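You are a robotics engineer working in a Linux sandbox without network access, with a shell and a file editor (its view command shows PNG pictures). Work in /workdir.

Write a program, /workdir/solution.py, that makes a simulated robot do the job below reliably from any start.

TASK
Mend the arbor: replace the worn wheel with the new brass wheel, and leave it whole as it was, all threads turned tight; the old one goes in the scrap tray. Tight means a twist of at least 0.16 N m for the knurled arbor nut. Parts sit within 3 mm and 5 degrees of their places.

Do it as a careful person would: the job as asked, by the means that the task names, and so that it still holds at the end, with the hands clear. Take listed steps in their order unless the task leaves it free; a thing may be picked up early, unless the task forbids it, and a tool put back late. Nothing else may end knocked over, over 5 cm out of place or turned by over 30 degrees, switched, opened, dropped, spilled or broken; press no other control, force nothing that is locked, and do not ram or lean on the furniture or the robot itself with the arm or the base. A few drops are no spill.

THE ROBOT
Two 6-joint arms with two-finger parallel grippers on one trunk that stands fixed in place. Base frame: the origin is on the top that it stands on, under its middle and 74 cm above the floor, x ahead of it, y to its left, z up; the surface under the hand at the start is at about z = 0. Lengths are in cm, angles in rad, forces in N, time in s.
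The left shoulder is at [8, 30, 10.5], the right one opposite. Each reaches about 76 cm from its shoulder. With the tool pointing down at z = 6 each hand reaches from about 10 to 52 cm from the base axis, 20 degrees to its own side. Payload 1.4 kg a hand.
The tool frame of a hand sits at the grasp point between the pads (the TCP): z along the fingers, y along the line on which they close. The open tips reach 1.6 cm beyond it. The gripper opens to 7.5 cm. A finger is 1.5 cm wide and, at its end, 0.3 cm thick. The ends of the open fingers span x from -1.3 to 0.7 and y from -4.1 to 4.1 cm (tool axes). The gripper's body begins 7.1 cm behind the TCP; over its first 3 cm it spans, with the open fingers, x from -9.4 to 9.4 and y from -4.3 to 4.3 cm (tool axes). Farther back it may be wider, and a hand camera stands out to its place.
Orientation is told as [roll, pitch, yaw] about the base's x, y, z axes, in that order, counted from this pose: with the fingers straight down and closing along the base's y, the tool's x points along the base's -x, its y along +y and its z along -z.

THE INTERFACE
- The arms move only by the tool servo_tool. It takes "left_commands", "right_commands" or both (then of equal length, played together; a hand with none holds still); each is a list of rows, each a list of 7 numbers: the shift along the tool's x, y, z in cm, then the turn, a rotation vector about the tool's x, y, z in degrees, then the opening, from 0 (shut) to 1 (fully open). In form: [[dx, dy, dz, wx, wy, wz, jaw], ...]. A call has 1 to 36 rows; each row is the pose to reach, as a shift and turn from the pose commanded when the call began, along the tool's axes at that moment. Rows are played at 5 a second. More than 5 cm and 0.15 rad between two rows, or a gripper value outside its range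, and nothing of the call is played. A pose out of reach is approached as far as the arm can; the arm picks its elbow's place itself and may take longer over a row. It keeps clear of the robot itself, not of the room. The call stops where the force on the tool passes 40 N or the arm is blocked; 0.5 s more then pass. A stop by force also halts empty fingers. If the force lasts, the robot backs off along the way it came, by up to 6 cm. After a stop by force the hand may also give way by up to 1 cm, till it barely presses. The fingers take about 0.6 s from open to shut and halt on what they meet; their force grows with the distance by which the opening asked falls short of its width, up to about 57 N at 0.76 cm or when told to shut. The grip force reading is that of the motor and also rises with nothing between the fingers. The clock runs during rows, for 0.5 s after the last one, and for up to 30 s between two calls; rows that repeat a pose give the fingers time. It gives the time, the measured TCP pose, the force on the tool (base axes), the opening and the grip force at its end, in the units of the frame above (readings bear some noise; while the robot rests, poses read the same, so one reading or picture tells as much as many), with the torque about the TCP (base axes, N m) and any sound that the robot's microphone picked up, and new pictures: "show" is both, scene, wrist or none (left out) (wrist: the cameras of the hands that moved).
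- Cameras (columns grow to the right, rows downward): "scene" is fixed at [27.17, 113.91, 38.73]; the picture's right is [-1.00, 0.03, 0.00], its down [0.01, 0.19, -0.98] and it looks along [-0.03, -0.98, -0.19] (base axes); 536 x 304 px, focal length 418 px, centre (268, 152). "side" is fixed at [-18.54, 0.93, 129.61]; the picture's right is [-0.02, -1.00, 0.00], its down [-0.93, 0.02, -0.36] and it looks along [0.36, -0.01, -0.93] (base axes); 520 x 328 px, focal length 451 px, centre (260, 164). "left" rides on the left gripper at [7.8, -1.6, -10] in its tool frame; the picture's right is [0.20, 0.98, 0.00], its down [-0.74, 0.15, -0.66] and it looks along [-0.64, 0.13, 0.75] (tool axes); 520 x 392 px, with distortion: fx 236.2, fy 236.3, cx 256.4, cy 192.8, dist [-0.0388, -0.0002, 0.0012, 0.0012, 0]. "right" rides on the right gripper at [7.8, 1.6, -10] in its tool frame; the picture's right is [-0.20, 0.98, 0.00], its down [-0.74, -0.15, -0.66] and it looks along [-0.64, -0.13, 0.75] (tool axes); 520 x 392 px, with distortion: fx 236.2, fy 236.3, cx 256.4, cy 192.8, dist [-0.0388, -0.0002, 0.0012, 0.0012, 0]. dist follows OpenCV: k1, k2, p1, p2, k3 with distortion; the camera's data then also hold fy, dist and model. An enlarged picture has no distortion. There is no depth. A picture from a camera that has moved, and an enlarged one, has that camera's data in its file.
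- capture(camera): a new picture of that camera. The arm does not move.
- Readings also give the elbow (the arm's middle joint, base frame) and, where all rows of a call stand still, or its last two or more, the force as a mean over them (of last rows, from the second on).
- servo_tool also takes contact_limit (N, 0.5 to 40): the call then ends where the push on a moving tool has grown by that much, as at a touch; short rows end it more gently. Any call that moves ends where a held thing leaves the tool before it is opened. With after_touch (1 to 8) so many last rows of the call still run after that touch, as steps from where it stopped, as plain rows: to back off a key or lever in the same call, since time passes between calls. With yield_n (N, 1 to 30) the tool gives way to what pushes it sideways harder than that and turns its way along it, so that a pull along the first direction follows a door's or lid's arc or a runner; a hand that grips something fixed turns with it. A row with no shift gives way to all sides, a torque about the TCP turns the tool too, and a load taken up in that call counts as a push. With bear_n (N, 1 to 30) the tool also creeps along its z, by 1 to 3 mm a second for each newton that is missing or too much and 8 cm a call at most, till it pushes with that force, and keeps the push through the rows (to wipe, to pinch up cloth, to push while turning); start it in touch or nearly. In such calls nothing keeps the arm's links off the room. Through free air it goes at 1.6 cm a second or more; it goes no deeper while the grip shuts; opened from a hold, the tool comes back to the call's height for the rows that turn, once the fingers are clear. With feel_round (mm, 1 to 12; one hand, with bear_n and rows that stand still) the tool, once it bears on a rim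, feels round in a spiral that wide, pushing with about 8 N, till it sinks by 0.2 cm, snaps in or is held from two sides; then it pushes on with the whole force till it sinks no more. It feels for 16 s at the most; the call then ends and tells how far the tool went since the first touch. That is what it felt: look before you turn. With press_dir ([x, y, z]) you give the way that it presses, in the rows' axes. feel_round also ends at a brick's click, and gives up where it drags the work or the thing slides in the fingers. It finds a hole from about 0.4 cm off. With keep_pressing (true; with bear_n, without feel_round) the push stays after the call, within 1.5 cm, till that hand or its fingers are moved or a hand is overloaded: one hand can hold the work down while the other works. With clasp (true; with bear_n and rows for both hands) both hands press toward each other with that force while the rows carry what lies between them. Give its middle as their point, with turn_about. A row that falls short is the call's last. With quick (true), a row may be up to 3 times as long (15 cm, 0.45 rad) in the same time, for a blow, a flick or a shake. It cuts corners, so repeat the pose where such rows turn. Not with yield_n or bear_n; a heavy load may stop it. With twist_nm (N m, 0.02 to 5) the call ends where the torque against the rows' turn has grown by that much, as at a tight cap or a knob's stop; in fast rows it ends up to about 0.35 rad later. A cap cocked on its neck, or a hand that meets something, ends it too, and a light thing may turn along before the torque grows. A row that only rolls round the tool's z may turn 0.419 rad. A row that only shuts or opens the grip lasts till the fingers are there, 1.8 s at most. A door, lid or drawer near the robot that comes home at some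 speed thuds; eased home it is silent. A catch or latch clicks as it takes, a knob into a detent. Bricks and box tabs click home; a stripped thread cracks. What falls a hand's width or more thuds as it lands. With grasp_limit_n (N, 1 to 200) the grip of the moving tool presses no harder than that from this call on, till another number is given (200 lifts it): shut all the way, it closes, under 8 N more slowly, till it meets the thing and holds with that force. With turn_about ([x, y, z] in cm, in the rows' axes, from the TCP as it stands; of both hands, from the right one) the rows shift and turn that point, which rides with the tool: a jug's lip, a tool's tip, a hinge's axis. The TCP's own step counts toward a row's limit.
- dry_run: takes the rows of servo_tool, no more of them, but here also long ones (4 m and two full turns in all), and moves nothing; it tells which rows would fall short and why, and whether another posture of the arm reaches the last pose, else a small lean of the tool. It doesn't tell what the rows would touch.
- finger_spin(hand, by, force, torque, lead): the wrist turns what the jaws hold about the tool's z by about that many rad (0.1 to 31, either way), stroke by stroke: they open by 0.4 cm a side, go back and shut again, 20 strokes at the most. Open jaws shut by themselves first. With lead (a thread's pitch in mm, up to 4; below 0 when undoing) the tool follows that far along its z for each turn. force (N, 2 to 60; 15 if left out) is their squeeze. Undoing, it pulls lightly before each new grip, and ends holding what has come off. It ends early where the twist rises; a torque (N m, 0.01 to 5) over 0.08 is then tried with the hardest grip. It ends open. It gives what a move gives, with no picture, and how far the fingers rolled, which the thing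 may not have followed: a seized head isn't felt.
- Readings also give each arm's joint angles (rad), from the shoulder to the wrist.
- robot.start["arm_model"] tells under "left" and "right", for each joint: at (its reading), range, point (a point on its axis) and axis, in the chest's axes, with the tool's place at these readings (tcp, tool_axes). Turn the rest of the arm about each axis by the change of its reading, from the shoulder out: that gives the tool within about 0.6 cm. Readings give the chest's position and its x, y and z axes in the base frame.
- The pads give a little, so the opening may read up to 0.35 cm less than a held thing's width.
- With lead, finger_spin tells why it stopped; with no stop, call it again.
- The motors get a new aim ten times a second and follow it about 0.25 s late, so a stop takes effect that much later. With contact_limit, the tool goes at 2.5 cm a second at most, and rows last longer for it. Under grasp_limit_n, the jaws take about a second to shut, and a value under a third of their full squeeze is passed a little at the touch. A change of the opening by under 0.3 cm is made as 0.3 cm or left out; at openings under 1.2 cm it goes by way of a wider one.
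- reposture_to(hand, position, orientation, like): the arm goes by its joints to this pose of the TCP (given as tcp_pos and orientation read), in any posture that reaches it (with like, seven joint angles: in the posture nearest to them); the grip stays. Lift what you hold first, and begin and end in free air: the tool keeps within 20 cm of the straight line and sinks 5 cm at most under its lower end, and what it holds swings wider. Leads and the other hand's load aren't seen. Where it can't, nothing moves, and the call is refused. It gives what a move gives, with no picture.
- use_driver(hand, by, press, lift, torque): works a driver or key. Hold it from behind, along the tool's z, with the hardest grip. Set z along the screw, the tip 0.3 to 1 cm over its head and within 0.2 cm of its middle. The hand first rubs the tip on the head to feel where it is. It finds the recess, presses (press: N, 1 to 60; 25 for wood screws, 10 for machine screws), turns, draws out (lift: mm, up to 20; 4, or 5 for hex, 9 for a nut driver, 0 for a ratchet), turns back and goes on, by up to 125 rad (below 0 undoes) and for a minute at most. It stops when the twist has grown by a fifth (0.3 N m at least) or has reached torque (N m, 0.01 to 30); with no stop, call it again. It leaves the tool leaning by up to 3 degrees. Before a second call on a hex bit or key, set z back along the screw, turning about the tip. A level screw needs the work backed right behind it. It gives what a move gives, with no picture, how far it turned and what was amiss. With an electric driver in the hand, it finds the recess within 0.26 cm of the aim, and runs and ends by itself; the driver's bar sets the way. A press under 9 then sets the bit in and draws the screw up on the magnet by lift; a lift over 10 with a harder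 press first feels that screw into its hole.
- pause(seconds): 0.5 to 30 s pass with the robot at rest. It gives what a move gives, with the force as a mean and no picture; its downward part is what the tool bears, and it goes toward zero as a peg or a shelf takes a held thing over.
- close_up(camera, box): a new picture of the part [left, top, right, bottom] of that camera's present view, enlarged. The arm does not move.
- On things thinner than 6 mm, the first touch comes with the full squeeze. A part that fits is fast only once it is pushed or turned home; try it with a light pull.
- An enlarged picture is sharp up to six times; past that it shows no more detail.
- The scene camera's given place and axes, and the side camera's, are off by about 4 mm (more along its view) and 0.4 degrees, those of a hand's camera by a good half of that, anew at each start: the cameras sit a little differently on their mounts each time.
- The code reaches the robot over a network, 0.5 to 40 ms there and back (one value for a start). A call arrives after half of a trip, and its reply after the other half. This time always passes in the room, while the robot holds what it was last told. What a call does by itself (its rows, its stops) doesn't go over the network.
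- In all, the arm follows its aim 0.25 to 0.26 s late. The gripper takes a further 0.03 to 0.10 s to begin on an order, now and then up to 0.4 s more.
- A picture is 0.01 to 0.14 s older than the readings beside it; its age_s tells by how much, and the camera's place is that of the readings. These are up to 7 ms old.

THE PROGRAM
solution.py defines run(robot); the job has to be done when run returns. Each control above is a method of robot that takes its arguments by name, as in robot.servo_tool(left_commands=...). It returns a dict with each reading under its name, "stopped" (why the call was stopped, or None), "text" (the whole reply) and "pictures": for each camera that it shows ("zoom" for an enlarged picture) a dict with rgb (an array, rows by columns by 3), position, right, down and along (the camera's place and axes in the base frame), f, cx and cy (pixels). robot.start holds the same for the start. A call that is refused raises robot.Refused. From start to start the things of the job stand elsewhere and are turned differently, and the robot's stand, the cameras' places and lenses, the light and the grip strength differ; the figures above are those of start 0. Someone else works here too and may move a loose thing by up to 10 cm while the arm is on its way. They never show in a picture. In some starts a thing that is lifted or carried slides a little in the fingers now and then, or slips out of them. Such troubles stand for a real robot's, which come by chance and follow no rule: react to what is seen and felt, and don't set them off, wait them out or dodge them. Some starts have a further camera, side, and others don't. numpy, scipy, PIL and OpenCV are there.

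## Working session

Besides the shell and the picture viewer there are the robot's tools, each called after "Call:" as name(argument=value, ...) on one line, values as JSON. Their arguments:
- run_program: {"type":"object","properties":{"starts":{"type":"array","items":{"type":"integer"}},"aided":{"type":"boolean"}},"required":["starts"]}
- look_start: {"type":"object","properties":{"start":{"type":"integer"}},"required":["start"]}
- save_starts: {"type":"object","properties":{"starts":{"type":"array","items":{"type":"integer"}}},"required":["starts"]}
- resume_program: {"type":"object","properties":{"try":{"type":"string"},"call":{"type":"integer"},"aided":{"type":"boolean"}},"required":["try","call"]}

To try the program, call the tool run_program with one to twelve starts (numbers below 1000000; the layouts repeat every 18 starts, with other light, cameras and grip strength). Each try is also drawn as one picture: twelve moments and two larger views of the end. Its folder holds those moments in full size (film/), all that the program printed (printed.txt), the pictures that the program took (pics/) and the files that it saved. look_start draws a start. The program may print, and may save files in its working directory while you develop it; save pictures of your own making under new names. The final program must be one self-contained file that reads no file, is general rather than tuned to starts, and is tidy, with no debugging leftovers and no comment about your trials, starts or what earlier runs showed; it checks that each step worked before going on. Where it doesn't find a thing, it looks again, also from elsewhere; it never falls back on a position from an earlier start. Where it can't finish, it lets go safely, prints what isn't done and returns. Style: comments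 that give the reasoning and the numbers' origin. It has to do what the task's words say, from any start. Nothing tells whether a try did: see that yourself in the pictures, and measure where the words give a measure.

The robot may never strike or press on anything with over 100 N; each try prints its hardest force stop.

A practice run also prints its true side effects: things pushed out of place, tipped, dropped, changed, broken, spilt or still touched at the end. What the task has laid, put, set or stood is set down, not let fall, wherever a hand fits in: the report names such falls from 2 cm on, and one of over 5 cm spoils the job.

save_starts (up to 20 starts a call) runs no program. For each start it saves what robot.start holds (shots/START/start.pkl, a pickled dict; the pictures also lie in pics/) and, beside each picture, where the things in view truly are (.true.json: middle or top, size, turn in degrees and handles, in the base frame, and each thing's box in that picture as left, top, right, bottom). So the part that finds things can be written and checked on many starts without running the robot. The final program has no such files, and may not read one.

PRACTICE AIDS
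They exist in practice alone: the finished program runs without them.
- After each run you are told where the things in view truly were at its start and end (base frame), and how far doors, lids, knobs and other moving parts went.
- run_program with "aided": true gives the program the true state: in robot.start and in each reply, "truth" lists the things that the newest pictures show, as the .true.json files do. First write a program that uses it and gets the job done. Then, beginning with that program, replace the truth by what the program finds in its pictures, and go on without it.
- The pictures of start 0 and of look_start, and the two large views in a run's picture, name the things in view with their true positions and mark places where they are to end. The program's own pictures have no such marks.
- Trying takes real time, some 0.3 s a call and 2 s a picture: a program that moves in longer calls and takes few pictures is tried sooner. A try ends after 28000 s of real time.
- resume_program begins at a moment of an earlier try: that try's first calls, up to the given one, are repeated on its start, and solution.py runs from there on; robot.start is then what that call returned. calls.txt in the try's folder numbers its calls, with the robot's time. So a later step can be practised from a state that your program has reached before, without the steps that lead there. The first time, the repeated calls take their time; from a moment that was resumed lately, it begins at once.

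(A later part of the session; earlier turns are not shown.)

```bash
cd /workdir && cat src/b_arm.py
```

```text
# ---------------------------------------------------------------- the arm

JOINTS = [0, 1, 3, 4, 5, 6]  # the readings list seven joints, of which the third is fixed
# Friction holds each joint this far behind its command (half of the measured hysteresis).
DRAG = np.array([6, 18, 17, 12, 10, 9]) * 1e-3
FULL_OPENING = 7.5
GRIP_DEPTH = 1.3  # parts are pinched this far beyond the TCP; the fingertips then touch 0.75 lower


class Chain:
    """Kinematics of the left arm, from the robot's own description of it."""

    def __init__(self, start):
        model, chest = start["arm_model"]["left"], np.array(start["chest position"])
        self.zero = np.array(model["at"])[JOINTS]
        self.low, self.high = np.array(model["range"])[JOINTS].T
        self.points = np.array(model["point"])[JOINTS] + chest
        self.axes = np.array(model["axis"], float)[JOINTS]
        self.axes /= length(self.axes)[:, None]
        self.tcp = np.array(model["tcp"]) + chest
        self.tool = Rotation.from_matrix(np.array(model["tool_axes"]).T).as_matrix()

    def corrected(self, offsets, tilt, rise):
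        """This chain with errors in the joints' zeros, on a stand that is tilted and raised."""
        new, lean = copy.copy(self), turn([*tilt, 0])
        new.zero = self.zero - offsets
        new.points, new.tcp = self.points @ lean.T + rise * UP, lean @ self.tcp + rise * UP
        new.axes, new.tool = self.axes @ lean.T, lean @ self.tool
        return new

    def walk(self, q):
        """The TCP, the tool's axes, and each joint's point and axis at the joint angles q."""
        spun, shift, points, axes = np.eye(3), np.zeros(3), [], []
        for point, axis, angle in zip(self.points, self.axes, q - self.zero):
            points.append(spun @ point + shift)
            axes.append(spun @ axis)
            spun = spun @ turn(axis * angle)
            shift = points[-1] - spun @ point
        return spun @ self.tcp + shift, spun @ self.tool, np.array(points), np.array(axes)

    def pose(self, q):
        return self.walk(q)[:2]

    def solve(self, tcp, tool, seed):
        """Joint angles for a pose, or None where it leaves no room to overcome the drag."""
        q = np.array(seed, float)
        for _ in range(40):
            now, axes_now, points, axes = self.walk(q)
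            error = np.r_[tcp - now, 20 * turn_vector(tool @ axes_now.T)]  # a 20 cm hand
            if np.abs(error).max() < 2e-3:
                return q if np.all((q > self.low + DRAG + 0.012) & (q < self.high - DRAG - 0.012)) else None
            slope = np.vstack([np.cross(axes, now - points).T, 20 * axes.T])
            step = np.linalg.solve(slope.T @ slope + 0.05 * np.eye(6), slope.T @ error)
            q += step * min(1, 0.4 / np.abs(step).max())
        return None

    def bearing(self, point):
        """The direction from the arm's foot to a point."""
        away = point - self.points[0]
        return np.arctan2(away[1], away[0])

    def reach(self, point, spin, pitch, lean=0):
        """Joint angles that bring the grip to a point, or None.

        The fingers are pitched from the vertical, away from the arm's foot at spin 0; spin swings
        that about the vertical, so a held part stays level. Lean tips all of it farther outward.
        """
        bearing = self.bearing(point)
        spin, pitch, lean = np.radians([spin, pitch, lean])
        tool = turn(bearing * UP) @ turn([0, -lean, 0]) @ turn(spin * UP) @ turn([0, -pitch, 0]) @ DOWN
        seed = self.zero + [-bearing, 0, 0, 0, 0, spin]
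        return self.solve(point - GRIP_DEPTH * tool[:, 2], tool, seed)

    def reach_leaning(self, point, spin, pitch):
        """As reach, with the least lean that will do: high up the wrist cannot point straight down."""
        for lean in range(0, 60, 4):
            q = self.reach(point, spin, pitch, lean)
            if q is not None:
                return q
        return None


class Arm:
    """Moves the left arm along paths of joint angles.

    servo_tool takes steps from the commanded pose, which no reading tells, so the commanded joint
    angles are kept in `aim`. `q` holds the measured ones, and `chain` says where these truly are.
    """

    def __init__(self, robot):
        self.robot = robot
        self.nominal = self.chain = Chain(robot.start)
        self.read(robot.start)
        self.aim, self.opening = self.q, FULL_OPENING

    def read(self, reply):
        self.q = np.array(reply["left_joint angles"])[JOINTS]
        self.width = reply["left_grip_width"]
        self.force = np.array(reply["left_wrist_force"])
        self.twist = reply["left_ft_torque"][2]

    def grip_point(self):
        tcp, tool = self.chain.pose(self.q)
        return tcp + GRIP_DEPTH * tool[:, 2]

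    def attitude(self):
        """The hand's present spin and pitch."""
        tool = self.chain.pose(self.q)[1]
        closing = turn(-self.chain.bearing(self.grip_point()) * UP) @ tool[:, 1]
        return np.degrees([np.arctan2(-closing[0], closing[1]), np.arcsin(-tool[2, 0])])

    def rows(self, path):
        tcp, tool = self.nominal.pose(self.aim)
        jaw = min(1.0, self.opening / FULL_OPENING)
        return [np.r_[tool.T @ (at - tcp), np.degrees(turn_vector(tool.T @ axes)), jaw].tolist()
                for at, axes in map(self.nominal.pose, path)]

    def divide(self, path):
        """The path from the present aim on, in steps within a row's 5 cm and 0.15 rad."""
        steps = [self.aim]
        for goal in path:
            count = 1
            while True:
                part = np.linspace(steps[-1], goal, count + 1)
                poses = [self.nominal.pose(q) for q in part]
                size = max(max(length(a[0] - b[0]) / 3.5, length(turn_vector(a[1].T @ b[1])) / 0.145)
                           for a, b in zip(poses, poses[1:]))
                if size <= 1:
                    break
                count = int(np.ceil(count * size))
            steps.extend(part[1:])
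        return steps[1:]

    def play(self, path, **options):
        """Command these joint angles one after the other; a Mishap if the robot cuts that short."""
        steps = self.divide(path)
        for first in range(0, len(steps), 36):
            part = steps[first:first + 36]
            reply = self.robot.servo_tool(left_commands=self.rows(part), **options)
            self.read(reply)
            self.aim = part[-1]
            if reply["stopped"] or "out of reach" in reply["text"]:
                self.aim = self.q
                raise Mishap(reply["stopped"] or "a pose was out of reach")

    def forget_aim(self):
        """After a stop the commanded pose is known only to within the drag: name it anew."""
        tcp, tool = self.nominal.pose(self.q)
        aim = self.q
        self.read(self.robot.reposture_to(
            hand="left", position=tcp.tolist(), like=np.insert(aim, 2, 0).tolist(),
            orientation=Rotation.from_matrix(tool @ DOWN).as_euler("xyz").tolist()))
        self.aim = aim

    def allows(self, path):
        """Whether the robot would follow this path without meeting itself."""
        return "every row is in reach" in self.robot.dry_run(left_commands=self.rows(path))["text"]

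    def glide(self, path, **options):
        """Follow a path to a millimetre or two, each joint commanded ahead by its drag."""
        if any(q is None for q in path):
            raise Mishap("a pose is beyond the arm's joints")
        path = np.array([self.q, *path])
        way = np.clip(np.diff(path, axis=0) / 3e-4, -1, 1)
        aims = list(path + DRAG * np.vstack([way[:1], way]))
        self.play(aims + aims[-1:], **options)

    def line(self, goal, step=0.6):
        """Glide straight to the pose of these joint angles, `step` cm a row."""
        if goal is None:
            raise Mishap("a pose is beyond the arm's joints")
        (start, axes), (end, end_axes) = self.chain.pose(self.q), self.chain.pose(goal)
        swing = turn_vector(end_axes @ axes.T)
        count = int(max(2, np.ceil(length(end - start) / step), np.ceil(length(swing) / 0.1)))
        path = []
        for share in np.arange(1, count + 1) / count:
            near = self.q + share * (goal - self.q)
            q = self.chain.solve(start + share * (end - start), turn(share * swing) @ axes, near)
            path.append(near if q is None else q)
        self.glide(path)

    def settle(self, goal, within=0.15, nudges=2):
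        """Nudge the joints that stuck short of their goal or slid past it."""
        for _ in range(nudges):
            if length(self.chain.pose(goal)[0] - self.chain.pose(self.q)[0]) < within:
                return
            error, lead = goal - self.q, self.aim - self.q
            pulling = lead * np.sign(error) > 0.6 * DRAG
            aim = np.where(pulling, self.aim + 0.9 * error, goal + 0.85 * DRAG * np.sign(error))
            aim = np.where(np.abs(error) > 1.5e-3, aim, self.q + 0.8 * lead)
            aim = np.clip(aim, goal - 1.6 * DRAG, goal + 1.6 * DRAG)  # more would lean on what stops the hand
            self.play([(self.aim + aim) / 2, aim, aim])

    def creep(self, point, settle=False):
        """A short, fine move of the grip to a point, at spin 0.

        The first joint has 2 mm of backlash at the hand, so the wrist's roll makes the sideways
        part instead: the grip is only 4.4 cm off its axis.
        """
        points, axes = self.chain.walk(self.q)[2:]
        grip = self.grip_point()
        q = self.q.copy()
        q[5] += ((point - grip) @ axes[1]) / (np.cross(axes[5], grip - points[5]) @ axes[1])
        tool = self.chain.pose(q)[1]
        goal = self.chain.solve(point - GRIP_DEPTH * tool[:, 2], tool, q)
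        self.line(goal, step=0.15)
        if settle:
            self.settle(goal, within=0.08)

    def open(self, width):
        """Take the strain off the joints, so that the hand does not spring, and open the fingers."""
        self.play([self.q])
        self.opening = min(width, FULL_OPENING)
        self.play([self.aim])

    def close(self, force):
        self.opening = 0
        self.play([self.aim], grasp_limit_n=force)
```

```bash
cd /workdir && cat src/c_vis.py
```

```text
# ---------------------------------------------------------------- pictures

class Picture:
    """An enlarged (and so undistorted) picture of the hand camera, with the arm's angles.

    Colours are logarithms of channel ratios, which hardly change with exposure or shade; the 12
    keeps the grain of dark pixels from passing for colour.
    """

    def __init__(self, shot, q):
        self.q, self.focal = q, shot["f"]
        self.centre = np.array([shot["cx"], shot["cy"]]) - 0.5
        self.log = np.log(cv2.GaussianBlur(shot["rgb"].astype(np.float32), (0, 0), 0.7) + 12)
        self.red = self.log[..., 0] - self.log[..., 1]
        self.blue = self.log[..., 2] - self.log[..., 1]
        self.light = self.log.mean(2)
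        self.eye = self.axes = self.masks = None

    def sort_colours(self, wood):
        """Name the colours by how they differ from the table's, which cancels the camera's cast.

        Each limit lies about halfway between the table and the material. Against the light, metal
        glares white and black turns a bluish grey.
        """
        red, blue = self.red - wood[0], self.blue - wood[1]
        wooden = (np.abs(red) < 0.065) & (np.abs(blue) < 0.1)
        light = self.light - np.percentile(self.light[wooden] if wooden.any() else self.light, 60)
        dark, glare, yellow = light < -0.6, light > 0.55, blue < -0.25
        grey = (blue > 0.09) & (blue < 0.45) & (red > -0.25) & (red < -0.04)
        self.masks = {
            "wood": wooden & ~dark, "dark": dark, "yellow": yellow, "brass": yellow | glare,
            "steel": grey & ~dark | glare, "finger": dark | grey & (light < -0.15),
            "black": (light < -0.5) & (red < 0.02) | grey & (blue > 0.215) & (light < 0.2),
            "purple": (blue > 0.45) & (red > -0.05), "green": (red < -0.22) & (blue < 0.45),
            "red": (red > 0.45) & (blue > -0.1), "rust": (red > 0.1) & (blue < 0.05) & (blue > -0.25)}
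        self.masks["ground"] = self.masks["wood"] | self.masks["red"] | self.masks["green"]

    def shows(self, colour, points):
        """For each point, 1 where the picture has that colour in its direction."""
        return sample(self.masks[colour], self.pixels(points), 0)

    def pixels(self, points, camera=None):
        eye, axes = camera or (self.eye, self.axes)
        seen = (points - eye) @ axes
        return self.centre + self.focal * seen[..., :2] / np.maximum(seen[..., 2:], 0.1)

    def on_level(self, pixels, z):
        """Where the rays through these pixels meet the level plane at height z."""
        rays = np.insert((pixels - self.centre) / self.focal, 2, 1, axis=-1) @ self.axes.T
        return self.eye + rays * (z - self.eye[2]) / np.minimum(rays[..., 2:], -1e-3)


def sample(image, pixels, outside=np.nan):
    return ndimage.map_coordinates(image, [pixels[..., 1], pixels[..., 0]], np.float32, order=1, cval=outside)


def silhouette(points, pixels, gap=4):
    """Points along the outline of a convex body, about `gap` pixels apart, and its outward normals."""
    hull = cv2.convexHull(pixels.astype(np.float32), returnPoints=False).ravel()
    first, second = hull, np.roll(hull, -1)
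    sides = pixels[second] - pixels[first]
    walked = np.r_[0, np.cumsum(length(sides))]
    stops = np.arange(0, walked[-1], max(gap, walked[-1] / 150))
    side = np.searchsorted(walked, stops, "right") - 1
    share = ((stops - walked[side]) / length(sides[side]))[:, None]
    normals = sides[side, ::-1] * [1, -1] / length(sides[side])[:, None]
    return points[first[side]] * (1 - share) + points[second[side]] * share, normals


def find_edges(picture, pixels, normals, reach, inside=None):
    """The clearest edge within `reach` pixels along each normal: its place, and whether there is one.

    With the mask `inside`, only edges count that lead out of that mask.
    """
    steps = np.arange(-reach - 3, reach + 3.1, 0.5)
    line = pixels[:, None] + normals[:, None] * steps[:, None]
    values = np.exp([sample(picture.log[..., channel], line) for channel in range(3)])
    slope = np.nan_to_num(np.linalg.norm(ndimage.gaussian_filter1d(values, 1.5, axis=2, order=1), axis=0))
    valid = (slope >= np.roll(slope, 1, 1)) & (slope > np.roll(slope, -1, 1)) & (np.abs(steps) <= reach)
    valid &= (np.roll(slope, 1, 1) > 0) & (np.roll(slope, -1, 1) > 0) & (slope > 0.7)
    if inside is not None:
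        within = sample(inside, line)
        valid &= (np.roll(within, 6, 1) > 0.5) & (np.roll(within, -6, 1) < 0.5)
    best = np.argmax(valid * slope / (1 + (steps / reach) ** 2), 1).clip(1, len(steps) - 2)
    each = np.arange(len(best))
    before, peak, after = (slope[each, best + k] for k in (-1, 0, 1))
    offset = steps[best] + 0.25 * (before - after) / np.minimum(before - 2 * peak + after, -1e-9)
    return pixels + normals * offset[:, None], valid[each, best]


# What to look for in a picture: the outline of the convex hull of `body`, round the mask `inside`.
Outline = namedtuple("Outline", "picture body inside")


def fit_outlines(outlines, cameras, guess, doubt, reaches, start=None):
    """Adjust numbers till the outlines lie on edges; also the share of each outline that does.

    cameras(numbers) gives the camera's place and axes in each body's own frame. The numbers are
    held to `guess` within about `doubt`. Each round looks for edges within the next of `reaches`.
    """
    numbers = np.array(guess if start is None else start, float)
    for reach in reaches:
        traces = []
        for (picture, body, inside), camera in zip(outlines, cameras(numbers)):
            points, normals = silhouette(body, picture.pixels(body, camera))
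            edges, found = find_edges(picture, picture.pixels(points, camera), normals, reach, inside)
            traces.append((picture, points[found], normals[found], edges[found], len(found)))

        def gaps(x):
            return [((picture.pixels(points, camera) - edges) * normals).sum(1)
                    for (picture, points, normals, edges, _), camera in zip(traces, cameras(x))]

        def misfit(x):
            # Stray edges count little, and neighbours share their error, hence the low weight.
            gap = np.concatenate(gaps(x)) / (0.3 * reach)
            return np.r_[0.7 * np.sign(gap) * np.sqrt(np.log1p(gap ** 2)), (x - guess) / doubt]

        numbers = least_squares(misfit, numbers, x_scale=doubt, max_nfev=12, ftol=1e-3).x
    return numbers, np.array([np.sum(np.abs(gap) < 1.2) / trace[-1] for gap, trace in zip(gaps(numbers), traces)])


def best_shift(picture, bodies, camera, reach):
    """The shift in pixels, up to `reach`, that lays the bodies' outlines on the most edges."""
    slopes = [cv2.Sobel(picture.log, -1, *order, scale=1 / 8) for order in ((1, 0), (0, 1))]
    shifts = np.mgrid[-reach:reach + 1, -reach:reach + 1].reshape(2, -1).T
    score = -0.05 * length(shifts) / reach
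    for body in bodies:
        points, normals = silhouette(body, picture.pixels(body, camera))
        pixels = np.rint(picture.pixels(points, camera)).astype(int) + shifts[:, None]
        column, row = np.moveaxis(pixels.clip(0, np.array(picture.light.shape[::-1]) - 1), 2, 0)
        right, down = slopes[0][row, column], slopes[1][row, column]
        across = length(right * normals[:, :1] + down * normals[:, 1:])
        along = length(right * normals[:, 1:] - down * normals[:, :1])
        score = score + ((across - along) / (across + along + 0.03)).mean(1)
    return shifts[np.argmax(score)]


def fit_part(picture, part, place, axes, doubt, play):
    """Measure a part that is within `play` cm of a place (the middle of its underside).

    Returns its place, its axis, and the share of each outline that lies on edges. `doubt` says how
    far x, y, z and the tilts about the first two of `axes` may be off.
    """
    def cameras(x):
        tilted = axes @ turn([x[3], x[4], 0])
        return [(tilted.T @ (picture.eye - x[:3]), tilted.T @ picture.axes)] * len(part.bodies)

    guess, top = np.r_[place, 0, 0], place + part.height * axes[:, 2]
    reach = int(play * picture.focal / length(top - picture.eye))
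    shift = best_shift(picture, part.bodies, cameras(guess)[0], reach)
    start = guess + np.r_[picture.on_level(picture.pixels(top) + shift, top[2]) - top, 0, 0]
    outlines = [Outline(picture, body, None) for body in part.bodies]
    x, shares = fit_outlines(outlines, cameras, guess, np.array(doubt), (5, 3, 2), start)
    return x[:3], axes @ turn([x[3], x[4], 0]) @ UP, shares


def likeness(picture, part, place):
    """How well the colours at a place match the part's top face, from 0 to 1."""
    return min(picture.shows(colour, place + ring(radius, part.height)).mean() for radius, colour in part.pattern)


def fit_lying(picture, part, middle, poses):
    """How a part lies whose middle is seen near this point: its place and its axis, or None.

    Each of the poses, as (direction, tilt) in degrees, is tried as a first guess. The place of a
    tilted part is that of a level one which would be pinched at the same point.
    """
    def rest(axis):
        """How far the lowest point lies under the middle."""
        return part.radius * length(axis[:2]) + part.height / 2 * abs(axis[2])

    fits = []
    for (direction, tilt), (shape, side) in itertools.product(poses, [(part, 1)] + OTHER_LOOKS.get(part.name, [])):
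        axes = turn(np.radians(direction) * UP) @ turn([0, np.radians(tilt), 0])
        guess = picture.on_level(picture.pixels(middle), rest(axes[:, 2])) - part.height / 2 * axes[:, 2]
        if axes[:, 2] @ (picture.eye - guess) < -2:  # only the face toward the camera shows its bore
            continue
        place, axis, shares = fit_part(picture, shape, guess, axes, [1, 1, 1, 0.2, 0.2], 0.7)
        centre = place + part.height / 2 * axis
        axis = UP if length(axis[:2]) < 0.14 else axis  # a level part measures up to 0.1 off
        lowest = centre[2] - rest(axis)
        LOG('    fit', direction, tilt, side, place, axis, shares, round(lowest, 2)) if not tilt else 0
        # The right part has edges along 0.9 of its rim, other things along half of it. The wheels'
        # colours leave less doubt.
        if shares[0] > (0.58 if part.radius > 2 else 0.7) and -1.5 < lowest < 2:
            fits.append((shares[0] + 0.4 * shares[1:].min() - 0.3 * abs(lowest) + 0.1 * axis[2], centre, side * axis))
    if not fits:
        return None
    _, centre, axis = max(fits, key=lambda fit: fit[0])
    LOG('    best', *[(round(f[0], 2), f[1], f[2]) for f in sorted(fits, key=lambda f: -f[0])[:3]]) if len(fits) > 1 else 0
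    if centre[2] < rest(axis) + 0.35:  # size tells distance no better than that, so it lies on the table
        centre = picture.on_level(picture.pixels(centre), rest(axis))
    pinch = centre + (part.hold - part.height / 2) * axis
    return np.r_[pinch[:2], max(pinch[2], 0.8) - part.hold], axis


CELL = 0.25
# The table as far as the left arm reaches, as a grid of points.
TABLE = np.insert(np.moveaxis(np.mgrid[-10:65:CELL, -35:65:CELL], 0, 2), 2, 0, axis=2)


def on_map(values, points):
    """What a map of the table holds under these points."""
    return sample(values, (points - TABLE[0, 0])[..., 1::-1] / CELL, -10)


def room_in(area):
    """For each point of the table, how far it lies inside this area; below 0 outside."""
    return CELL * (ndimage.distance_transform_edt(area) - ndimage.distance_transform_edt(~area))


def ring_shares(picture, colour, radius, z):
    """For each point of the table, the share of a ring above it that shows this colour."""
    half = int(radius / CELL) + 1
    kernel = np.abs(np.hypot(*np.mgrid[-half:half + 1, -half:half + 1]) - radius / CELL) < 0.6
    return cv2.filter2D(picture.shows(colour, TABLE + z * UP), -1, kernel / kernel.sum())


def peaks(score, least):
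    """The points of the table where a score peaks above `least`, best first."""
    score = ndimage.gaussian_filter(score, 1)
    found = (score == ndimage.maximum_filter(score, int(4 / CELL))) & (score > least)
    return list(TABLE[found][np.argsort(-score[found])])


def resemblance(pictures, part):
    """A map of how well what lies there has the part's size and colours, with ground round it.

    What stands high seems to lie elsewhere in each picture, where the others show bare table.
    """
    scores, bare = [], []
    for picture in pictures:
        shares = [ring_shares(picture, colour, radius, part.height) for radius, colour in part.pattern]
        around = ring_shares(picture, "ground", part.radius + 0.9, part.height)
        scores.append(np.prod(shares, 0) * np.sqrt(around.clip(0)))
        bare.append(ring_shares(picture, "wood", part.pattern[0][0], part.height) > 0.9)
    return np.max(scores, 0) * (np.sum(bare, 0) < 1 + np.sum(np.greater(scores, 0.3), 0))


def sightings(picture, part):
    return peaks(resemblance([picture], part), 0.5)
```

```bash
cd /workdir && cat src/d_scene.py
```

```text
# ---------------------------------------------------------------- knowing the bench

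PITCH = 12  # upright fingers could not lift a part clear of the shaft: the wrist's range ends there
MOST_PITCH = 35  # beyond it, either way, the camera or the fingers' carriages would meet the table
TRAVEL = 17.5  # height of the grip between places; what it holds clears the nut by 1.5 cm
CLEARANCE = 1.9  # the fingers open this much wider than a part; a wheel leaves no more
AHEAD = (260, 130), 1.5  # middle and zoom of the view that holds the fingertips and what is under them
SLACK = np.array([3.5, 1.5, 2, 2, 3, 2]) * 1e-3  # backlash in each joint, which the motors' readings miss

# A way for the hand down to a place; path holds the joint angles at a few heights.
Way = namedtuple("Way", "cost place spin pitch path")


class Bench:
    """What the hand camera has found out, and the ways of the hand between the things."""

    def __init__(self, arm):
        self.arm, start = arm, arm.robot.start
        shot = start["pictures"]["left"]
        tool = Rotation.from_euler("xyz", start["left_orientation"]).as_matrix() @ DOWN
        self.mount = (tool.T @ np.subtract(shot["position"], start["left_tcp_pos"]),
                      tool.T @ np.array([shot["right"], shot["down"], shot["along"]]).T)
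        self.foot = arm.chain.points[0] * [1, 1, 0]
        self.wood = self.arbor = self.arbor_axes = None
        self.views = self.first_views = []  # pictures that tell where the table is bare
        self.bare = None  # a map of that
        self.places = {}  # where each loose part was last seen or laid, by name
        self.troubles = []  # joint angles at which something went wrong
        self.decoys = {}  # other things that look like a part, by its name

    def camera(self, q, chain=None, mount=None):
        tcp, tool = (chain or self.arm.chain).pose(q)
        place, axes = mount or self.mount
        return tcp + tool @ place, tool @ axes

    def prepare(self, picture):
        picture.eye, picture.axes = self.camera(picture.q)
        if self.wood is not None:
            picture.sort_colours(self.wood)
        return picture

    def look(self, middle=(260, 196), zoom=1):
        size = np.array(self.arm.robot.start["pictures"]["left"]["rgb"].shape[1::-1])
        half = size / zoom / 2
        middle = np.clip(middle, half, size - half)
        reply = self.arm.robot.close_up(camera="left", box=[int(v) for v in (*(middle - half), *(middle + half))])
        return self.prepare(Picture(reply["pictures"]["zoom"], self.arm.q))

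    def look_at(self, point, radius):
        """A picture enlarged so as to show `radius` cm round a point."""
        shot = self.arm.robot.start["pictures"]["left"]
        eye, axes = self.camera(self.arm.q)
        seen = (point - eye) @ axes
        return self.look([shot["cx"], shot["cy"]] + shot["f"] * seen[:2] / seen[2],
                         np.clip(shot["cy"] / shot["f"] * seen[2] / radius, 1, 6))

    def fly(self, place, spin=0, pitch=PITCH, height=TRAVEL):
        """Rise to the travel height, then swing over a place."""
        arm = self.arm
        here = arm.grip_point()
        if here[2] < TRAVEL - 1:
            ways_up = (arm.chain.reach_leaning(np.r_[here[:2], TRAVEL], *arm.attitude() * [share, 1])
                       for share in (1, 0.9, 0.7, 0))  # with less spin where the wrist's range ends
            arm.line(next((q for q in ways_up if q is not None), None), step=1.5)
        goal = arm.chain.reach_leaning(np.r_[place[:2], height], spin, pitch)
        if goal is None:
            raise Mishap("a place is out of the arm's reach")
        arm.play([goal + DRAG * np.clip((goal - arm.q) / 0.01, -1, 1)] * 3)

    def survey(self, shift=0):
        """Look over the table within reach from well above the arbor; `shift` degrees give other viewpoints."""
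        # Each stop is a distance and a bearing from the arm's foot, and a spin: to see by the foot, look sideways.
        stops = [(30, 0, 0), (28, 25, 0), (20, 30, 80), (20, 0, 0), (20, -15, -90), (20, -25, 0), (20, -50, 0),
                 (20, -75, 90), (20, -85, 0), (34, -85, 0), (42, -72, 0), (34, -60, 0), (31, -40, 0), (29, -20, 0)]
        views = []
        for radius, bearing, spin in stops:
            self.fly(self.foot + radius * turn(np.radians(bearing + shift) * UP)[:, 0], spin, height=21)
            views.append(self.look())
        if self.wood is None:  # the top of each picture looks straight down, mostly on bare table
            self.wood = [np.median([p.red[:60] for p in views]), np.median([p.blue[:60] for p in views])]
        self.map_table(views)

    def map_table(self, views):
        """Note where the table is bare. The tray's floor counts too, but not its 3 mm walls."""
        self.views = [self.prepare(picture) for picture in views]
        wood, red = (np.any([ndimage.binary_opening(picture.shows(colour, TABLE) > 0.5, iterations=3)
                             for picture in views], 0) for colour in ("wood", "red"))
        self.bare = wood | red & (room_in(wood) < -0.6)

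    def room_for(self, part, place=None):
        """A map of how far each point of the table is from all things but this part at this place."""
        bare = self.bare if place is None else self.bare | (length((TABLE - place)[..., :2]) < part.radius + 0.7)
        for other in PARTS:
            if other is not part and other.name in self.places:
                bare = bare & (length(TABLE - self.places[other.name]) > other.radius)
        return room_in(bare)

    def find_arbor(self):
        """Find the purple disc that stands over a green foot; the leaflet's pictures don't fit that."""
        for shift in (0, -10):
            self.survey(shift)
            self.first_views = self.first_views or self.views
            score = sum(ring_shares(p, "purple", 2.0, 11.5) * ring_shares(p, "green", 3.5, 0.6)
                        * (1 - ring_shares(p, "purple", 4.5, 11.5)) for p in self.views)
            if any(self.calibrate(place) for place in peaks(score, 0.3)[:2]):
                for sighting in peaks(resemblance(self.views, BRASS), 0.5)[:1]:
                    self.places[BRASS.name] = sighting
                return
        raise GiveUp("the arbor was not found")

    def calibrate(self, place):
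        """Fit the errors of joints, stand and camera mount to views of the arbor from all round.

        From then on, positions count from the true table top and the arbor stands upright.
        """
        arm, views, outward = self.arm, [], (place - self.foot) / length(place - self.foot)
        for back, spin, pitch in [(7, 0, 12), (1, 45, 10), (1, 90, 10), (1, 0, 22),
                                  (1, -45, 10), (1, -90, 10), (3, 0, 6), (0, 0, 12)]:
            self.fly(place - back * outward, spin, pitch, height=18)
            views.append(self.look(*AHEAD))
        middles = []
        for picture in views:
            blobs, count = ndimage.label(picture.masks["purple"])
            if not count:
                return False
            blob = np.argwhere(blobs == 1 + np.argmax(np.bincount(blobs.ravel())[1:]))
            middles.append(cv2.minEnclosingCircle(blob[:, ::-1].astype(np.float32))[0])

        # Unknowns: five joint zeros, the stand's tilt and height, the camera's shift and turn, the
        # arbor's x, y and turn, and last each view's backlash. The first joint's zero only turns
        # the whole picture of the world, so it need not be known.
        def model(x):
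            return (arm.nominal.corrected(np.r_[0, x[:5]], x[5:7], x[7]),
                    (self.mount[0] + x[8:11], turn(x[11:14]) @ self.mount[1]), np.r_[x[14:16], 0], turn(x[16] * UP))

        def from_arbor(x):
            chain, mount, arbor, axes = model(x)
            slacks = x[17:].reshape(-1, 6) if len(x) > 17 else np.zeros(len(views))
            cameras = [self.camera(picture.q + slack, chain, mount) for picture, slack in zip(views, slacks)]
            return [(axes.T @ (eye - arbor), axes.T @ turned) for eye, turned in cameras], mount

        def cameras(x):
            each, mount = from_arbor(x)
            return [camera for one in each for camera in (one, one, one, mount, mount)]

        def rough_misfit(x):
            seen = [p.pixels((DISC.seat + DISC.height / 2) * UP, camera) for p, camera in zip(views, from_arbor(x)[0])]
            return np.r_[np.subtract(seen, middles).ravel() / 2, (x - guess) / doubt]

        guess = np.r_[np.zeros(14), place[:2], 0]
        doubt = np.r_[0.02, 0.02, 0.04, 0.04, 0.06, 0.015, 0.015, 0.7, [0.3] * 3, [0.004] * 3, 5, 5, 3]
        x = least_squares(rough_misfit, guess, x_scale=doubt).x
        corners = np.vstack([PLATE * [share, share, 1] for share in (0.7, 0.8, 0.9)])
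        each = from_arbor(x)[0]
        x[16] = max(np.radians(range(-90, 90, 3)), key=lambda angle: sum(
            sample(p.masks["green"], p.pixels(corners @ turn(angle * UP).T, camera), 0).sum()
            for p, camera in zip(views, each)))
        # The survey's pictures were taken with the first joint turned, which shows the stand's tilt.
        views += [p for p in self.views if p.shows("purple", place + ring(2, DISC.seat + DISC.height)).mean() > 0.5]
        outlines = [Outline(p, body, p.masks[colour]) for p in views for body, colour in (
            (DISC.bodies[0] + DISC.seat * UP, "purple"), (PLATE, "green"), (NUT.bodies[0] + NUT.seat * UP, "yellow"),
            (fingertip(arm.width, 1), "finger"), (fingertip(arm.width, -1), "finger"))]
        x = fit_outlines(outlines, cameras, guess, doubt, (16, 8), x)[0]
        zeros = np.zeros(6 * len(views))
        x, shares = fit_outlines(outlines, cameras, np.r_[guess, zeros], np.r_[doubt, np.tile(SLACK, len(views))], (8, 4, 2),
                                 np.r_[x, zeros])
        LOG('cal', np.degrees(x[:7]), x[7:11], x[14:17], shares.reshape(-1, 5).mean(0), len(views), shares.reshape(-1, 5)[8:, :3].mean(1), (x[17:].reshape(-1, 6).std(0) * 1e3).round(1))
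        if shares.reshape(-1, 5)[:, :3].mean(0).min() < 0.3:  # about 0.6 of each is in plain view
            return False
        arm.chain, self.mount, self.arbor, self.arbor_axes = model(x)
        self.map_table(self.views + views[:len(middles)])
        return True

    def look_at_arbor(self):
        """A picture in which the arbor's foot has taken the backlash out of the camera's place."""
        picture = self.look(*AHEAD)

        def cameras(slack):
            eye, axes = self.camera(picture.q + slack)
            return [(self.arbor_axes.T @ (eye - self.arbor), self.arbor_axes.T @ axes)]

        slack = fit_outlines([Outline(picture, PLATE, picture.masks["green"])], cameras, np.zeros(6), SLACK, (5, 2))[0]
        picture.eye, picture.axes = self.camera(picture.q + slack)
        return picture

    def seen_clear(self, points):
        """For each point, whether some picture saw bare table through it."""
        return np.max([picture.shows("wood", points) for picture in self.views], 0) > 0.5

    def crowding(self, q, part, room):
        """A cost for the hand, open for this part, being near things; infinite where it would strike one."""
        tcp, tool = self.arm.chain.pose(q)
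        points = tcp + hand_points(2 * part.radius + CLEARANCE) @ tool.T
        z = points[:, 2]

        def gap(place, radius, height):
            return np.maximum(length(points[:, :2] - place[:2]) - radius, z - height).min()

        # The arbor's foot block and wheels; the trunk's pedestal and mast, with 1 cm for the first joint's zero.
        to_fixed = min(gap(self.arbor, 3.6, 5), gap(self.arbor, 2.8, SHAFT_TOP), gap([0, 0], 6, 9), gap([0, 0], 3.5, 60))
        # Where no picture saw past them, small things may stand 8 cm tall. Above that there are only
        # the leaflets, which lean away from the robot by a third of their height.
        beside, behind = on_map(room, points), on_map(room, points - np.outer(z, [1 / 3, 0, 0]))
        clear = self.seen_clear(points + ring(1, 0, 4)[:, None]).all(0)
        to_loose = np.select([clear, z > 8.5], [beside + z / 2, np.maximum(beside, behind)], beside).min()
        if to_fixed < 0.3 or np.min(beside + z / 3, where=z > 5, initial=0) < -2.5:
            return np.inf
        return 4 * max(0, 2 - to_fixed) ** 2 + 8 * max(0, 1 - to_loose)

    def approaches(self, part, place, pitches, spins):
        """The ways down to a part at this place, best first."""
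        chain, ways, point, room = self.arm.chain, [], place + part.hold * UP, self.room_for(part, place)
        for spin, pitch in itertools.product(spins, pitches):
            # The command runs up to 1.2 cm below the hand, so the robot has to allow that, too.
            near, low, beyond = (chain.reach(point + above * UP, spin, pitch) for above in (4, 0, -1.2))
            if near is None or low is None or beyond is None:
                continue
            high = chain.reach_leaning(np.r_[point[:2], TRAVEL], spin, pitch)
            if high is not None:
                path = [high, (high + near) / 2, near, low]
                cost = sum(self.crowding(q, part, room) for q in path) + abs(spin) / 90 + abs(pitch - PITCH) / 3
                cost += 10 * sum(np.abs(low - q).max() < 0.35 for q in self.troubles)
                ways.append(Way(cost, place, spin, pitch, path + [beyond]))
        return sorted((way for way in ways if way.cost < np.inf), key=lambda way: way.cost)

    def best_of(self, ways):
        """The cheapest of these ways that the robot allows, or None."""
        way = next((way for way in sorted(ways, key=lambda way: way.cost)[:15] if self.arm.allows(way.path)), None)
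        LOG('  attitude', way and (way.place, way.spin, way.pitch, round(way.cost, 1)))
        return way

    def tilts(self, part, axis, way):
        """By how many degrees a part's axis leans ahead and aside, as seen by the hand on this way."""
        ahead, aside, up = axis @ turn((self.arm.chain.bearing(way.place) + np.radians(way.spin)) * UP)
        # Only the nut has a right side up. The hand can tip a part farther backward than forward.
        period = 360 if part is NUT else 180
        tilt = (np.degrees(np.arctan2(ahead, up)) + period / 2 + 20) % period - period / 2 - 20
        return tilt, np.degrees(np.arcsin(aside))

    def way_to_take(self, part, place, axis):
        """The best way to a part, or None. A tilted one is pinched across its level diameter, so
        that a change of pitch can right it."""
        ways = []
        for way in self.approaches(part, place, (-30, 0, PITCH, 18, 26, 34, 42), range(-105, 106, 15)):
            ahead, aside = self.tilts(part, axis, way)
            level = way.pitch + ahead
            if abs(aside) < 18 and way.cost < 70:
                regrip = 0 if PITCH <= level <= 18 else 4 + max(0, abs(level) - MOST_PITCH)
                ways.append(way._replace(cost=way.cost + abs(aside) / 2 + regrip))
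        return self.best_of(ways)

    def way_to_bare_spot(self, part, pitch):
        """The way to a spot with room for a part and the fingers.

        Handiest are spots near the arbor but not beyond it, away from the trunk, and well within reach.
        """
        def bother(spot):
            return (length(spot - self.arbor) / 4 + max(0, spot[0] - self.arbor[0] + 5) / 4
                    + max(0, 20 - length(spot)) / 2 + max(0, abs(length(spot - self.foot) - 31) - 6) / 2)

        spots = TABLE[::6, ::6][self.room_for(part)[::6, ::6] > part.radius + 2.7]
        from_foot, from_arbor = length(spots - self.foot), length(spots - self.arbor)
        spots = spots[(from_foot > 18) & (from_foot < 45) & (from_arbor > 11) & (length(spots) > 13) & self.seen_clear(spots)]
        way = self.best_of([way._replace(cost=way.cost + bother(spot)) for spot in sorted(spots, key=bother)[:60:2]
                            for way in self.approaches(part, spot, [pitch], range(-90, 91, 30))[:1]])
        if way is None:
            raise Mishap("there is no bare spot for the " + part.name)
        return way

    def tray_in(self, pictures):
        """The tray's middle and axes from the picture that shows most of it, or None."""
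        patches = []
        for picture in pictures:
            blobs, count = ndimage.label(picture.shows("red", TABLE + 1.5 * UP) > 0.5)
            patches += [(TABLE[blobs == 1 + np.argmax(np.bincount(blobs.ravel())[1:])], picture)] if count else []
        patch, picture = max(patches, key=lambda each: len(each[0]), default=([], None))
        if len(patch) * CELL ** 2 < 50:  # of its 120 square cm
            return None

        def cameras(x):
            return [(turn(-x[2] * UP) @ (picture.eye - np.r_[x[:2], 0]), turn(-x[2] * UP) @ picture.axes)]

        middle, _, angle = cv2.minAreaRect(patch[:, :2].astype(np.float32))
        fits = [fit_outlines([Outline(picture, TRAY, picture.masks["red"])], cameras,
                             np.r_[middle, np.radians(angle + quarter)], np.array([3, 3, 0.5]), (20, 8, 3))
                for quarter in (0, 90)]
        x, share = max(fits, key=lambda fit: fit[1][0])
        LOG('  tray', x, [f[1] for f in fits], len(patch) * CELL ** 2)
        return (np.r_[x[:2], 0], turn(x[2] * UP)) if share[0] > 0.25 else None

    def find_tray(self):
        for shift in (None, 0, -10):
            if shift is not None:
                self.survey(shift)
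            tray = self.tray_in(self.views)
            if tray is not None:
                return tray
        raise GiveUp("the scrap tray was not found")

    def unclaimed(self, places, part):
        """Those of these places within the arm's reach where no other part is known to lie."""
        taken = [place for name, place in self.places.items() if name != part.name]
        return [place for place in places
                if length(place - self.foot) < 58 and all(length(place - other) > 1.8 for other in taken)]

    def changes(self):
        """A map of where the latest survey shows something, and the first one, from the same stops, only ground."""
        before, now = (np.array([self.prepare(picture).shows("ground", TABLE + UP) for picture in views]) > 0.5
                       for views in (self.first_views, self.views))
        return ndimage.gaussian_filter((before & ~now).sum(0) / (2 + before.sum(0)), 0.6 / CELL)

    def candidates(self, part):
        """Places where a loose part may lie: the last known one, then those that new looks show.

        What resembled it while it still was on the arbor is something else. A part on edge
        resembles nothing, but shows as a change.
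        """
        if part.name in self.places:
            yield self.places[part.name]
        decoys = 0 if part is BRASS else ndimage.maximum_filter(resemblance(self.first_views, part), int(2 / CELL))
        for shift in (0, -10):
            self.survey(shift)
            score = (resemblance(self.views, part) - decoys) * (room_in(self.bare) > -part.radius - 1.5)
            LOG('  sightings', part.name, self.unclaimed(peaks(score, 0.4), part), 'new', shift or self.unclaimed(peaks(self.changes(), 0.3), part))
            yield from self.unclaimed(peaks(score, 0.4), part)[:3]
            if not shift:
                yield from self.unclaimed(peaks(self.changes(), 0.3), part)[:3]

    def measure(self, part, place, askew=False):
        """Enlarge a place: how the part lies there, as in fit_lying. If `askew`, steep tilts are tried too."""
        picture = self.look_at(place + part.height * UP, 6.5)
        SAVE('table', picture, part, self, place)
        LOG('  measure', part.name, place, TRUTH(part))
        for rough in sightings(picture, part):
            if length((rough - place)[:2]) < 2.5:
                found = fit_lying(picture, part, rough + part.height / 2 * UP, [(0, 0)])
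                if found is not None:
                    return found
        near = TABLE[length((TABLE - place)[..., :2]) < part.radius + 2] + (place[2] + part.hold) * UP
        coloured = near[np.max([picture.shows(colour, near) for _, colour in part.pattern], 0) > 0.5]
        if len(coloured) * CELL ** 2 < part.radius * part.height:  # half of what it shows edge on
            return None
        poses = itertools.product(range(0, 360, 30), (25, 50, 90)) if askew else []
        return fit_lying(picture, part, coloured.mean(0), [(0, 0), *poses])

    def locate(self, part, place):
        """Measure a part at a place, or as far round it as someone may have pushed it; else None."""
        found = self.measure(part, place, askew=True)
        if found is None:
            for rough in self.unclaimed(sightings(self.look(), part), part):
                if found is None and length(rough - place) < 13:
                    found = self.measure(part, rough)
        return found
```

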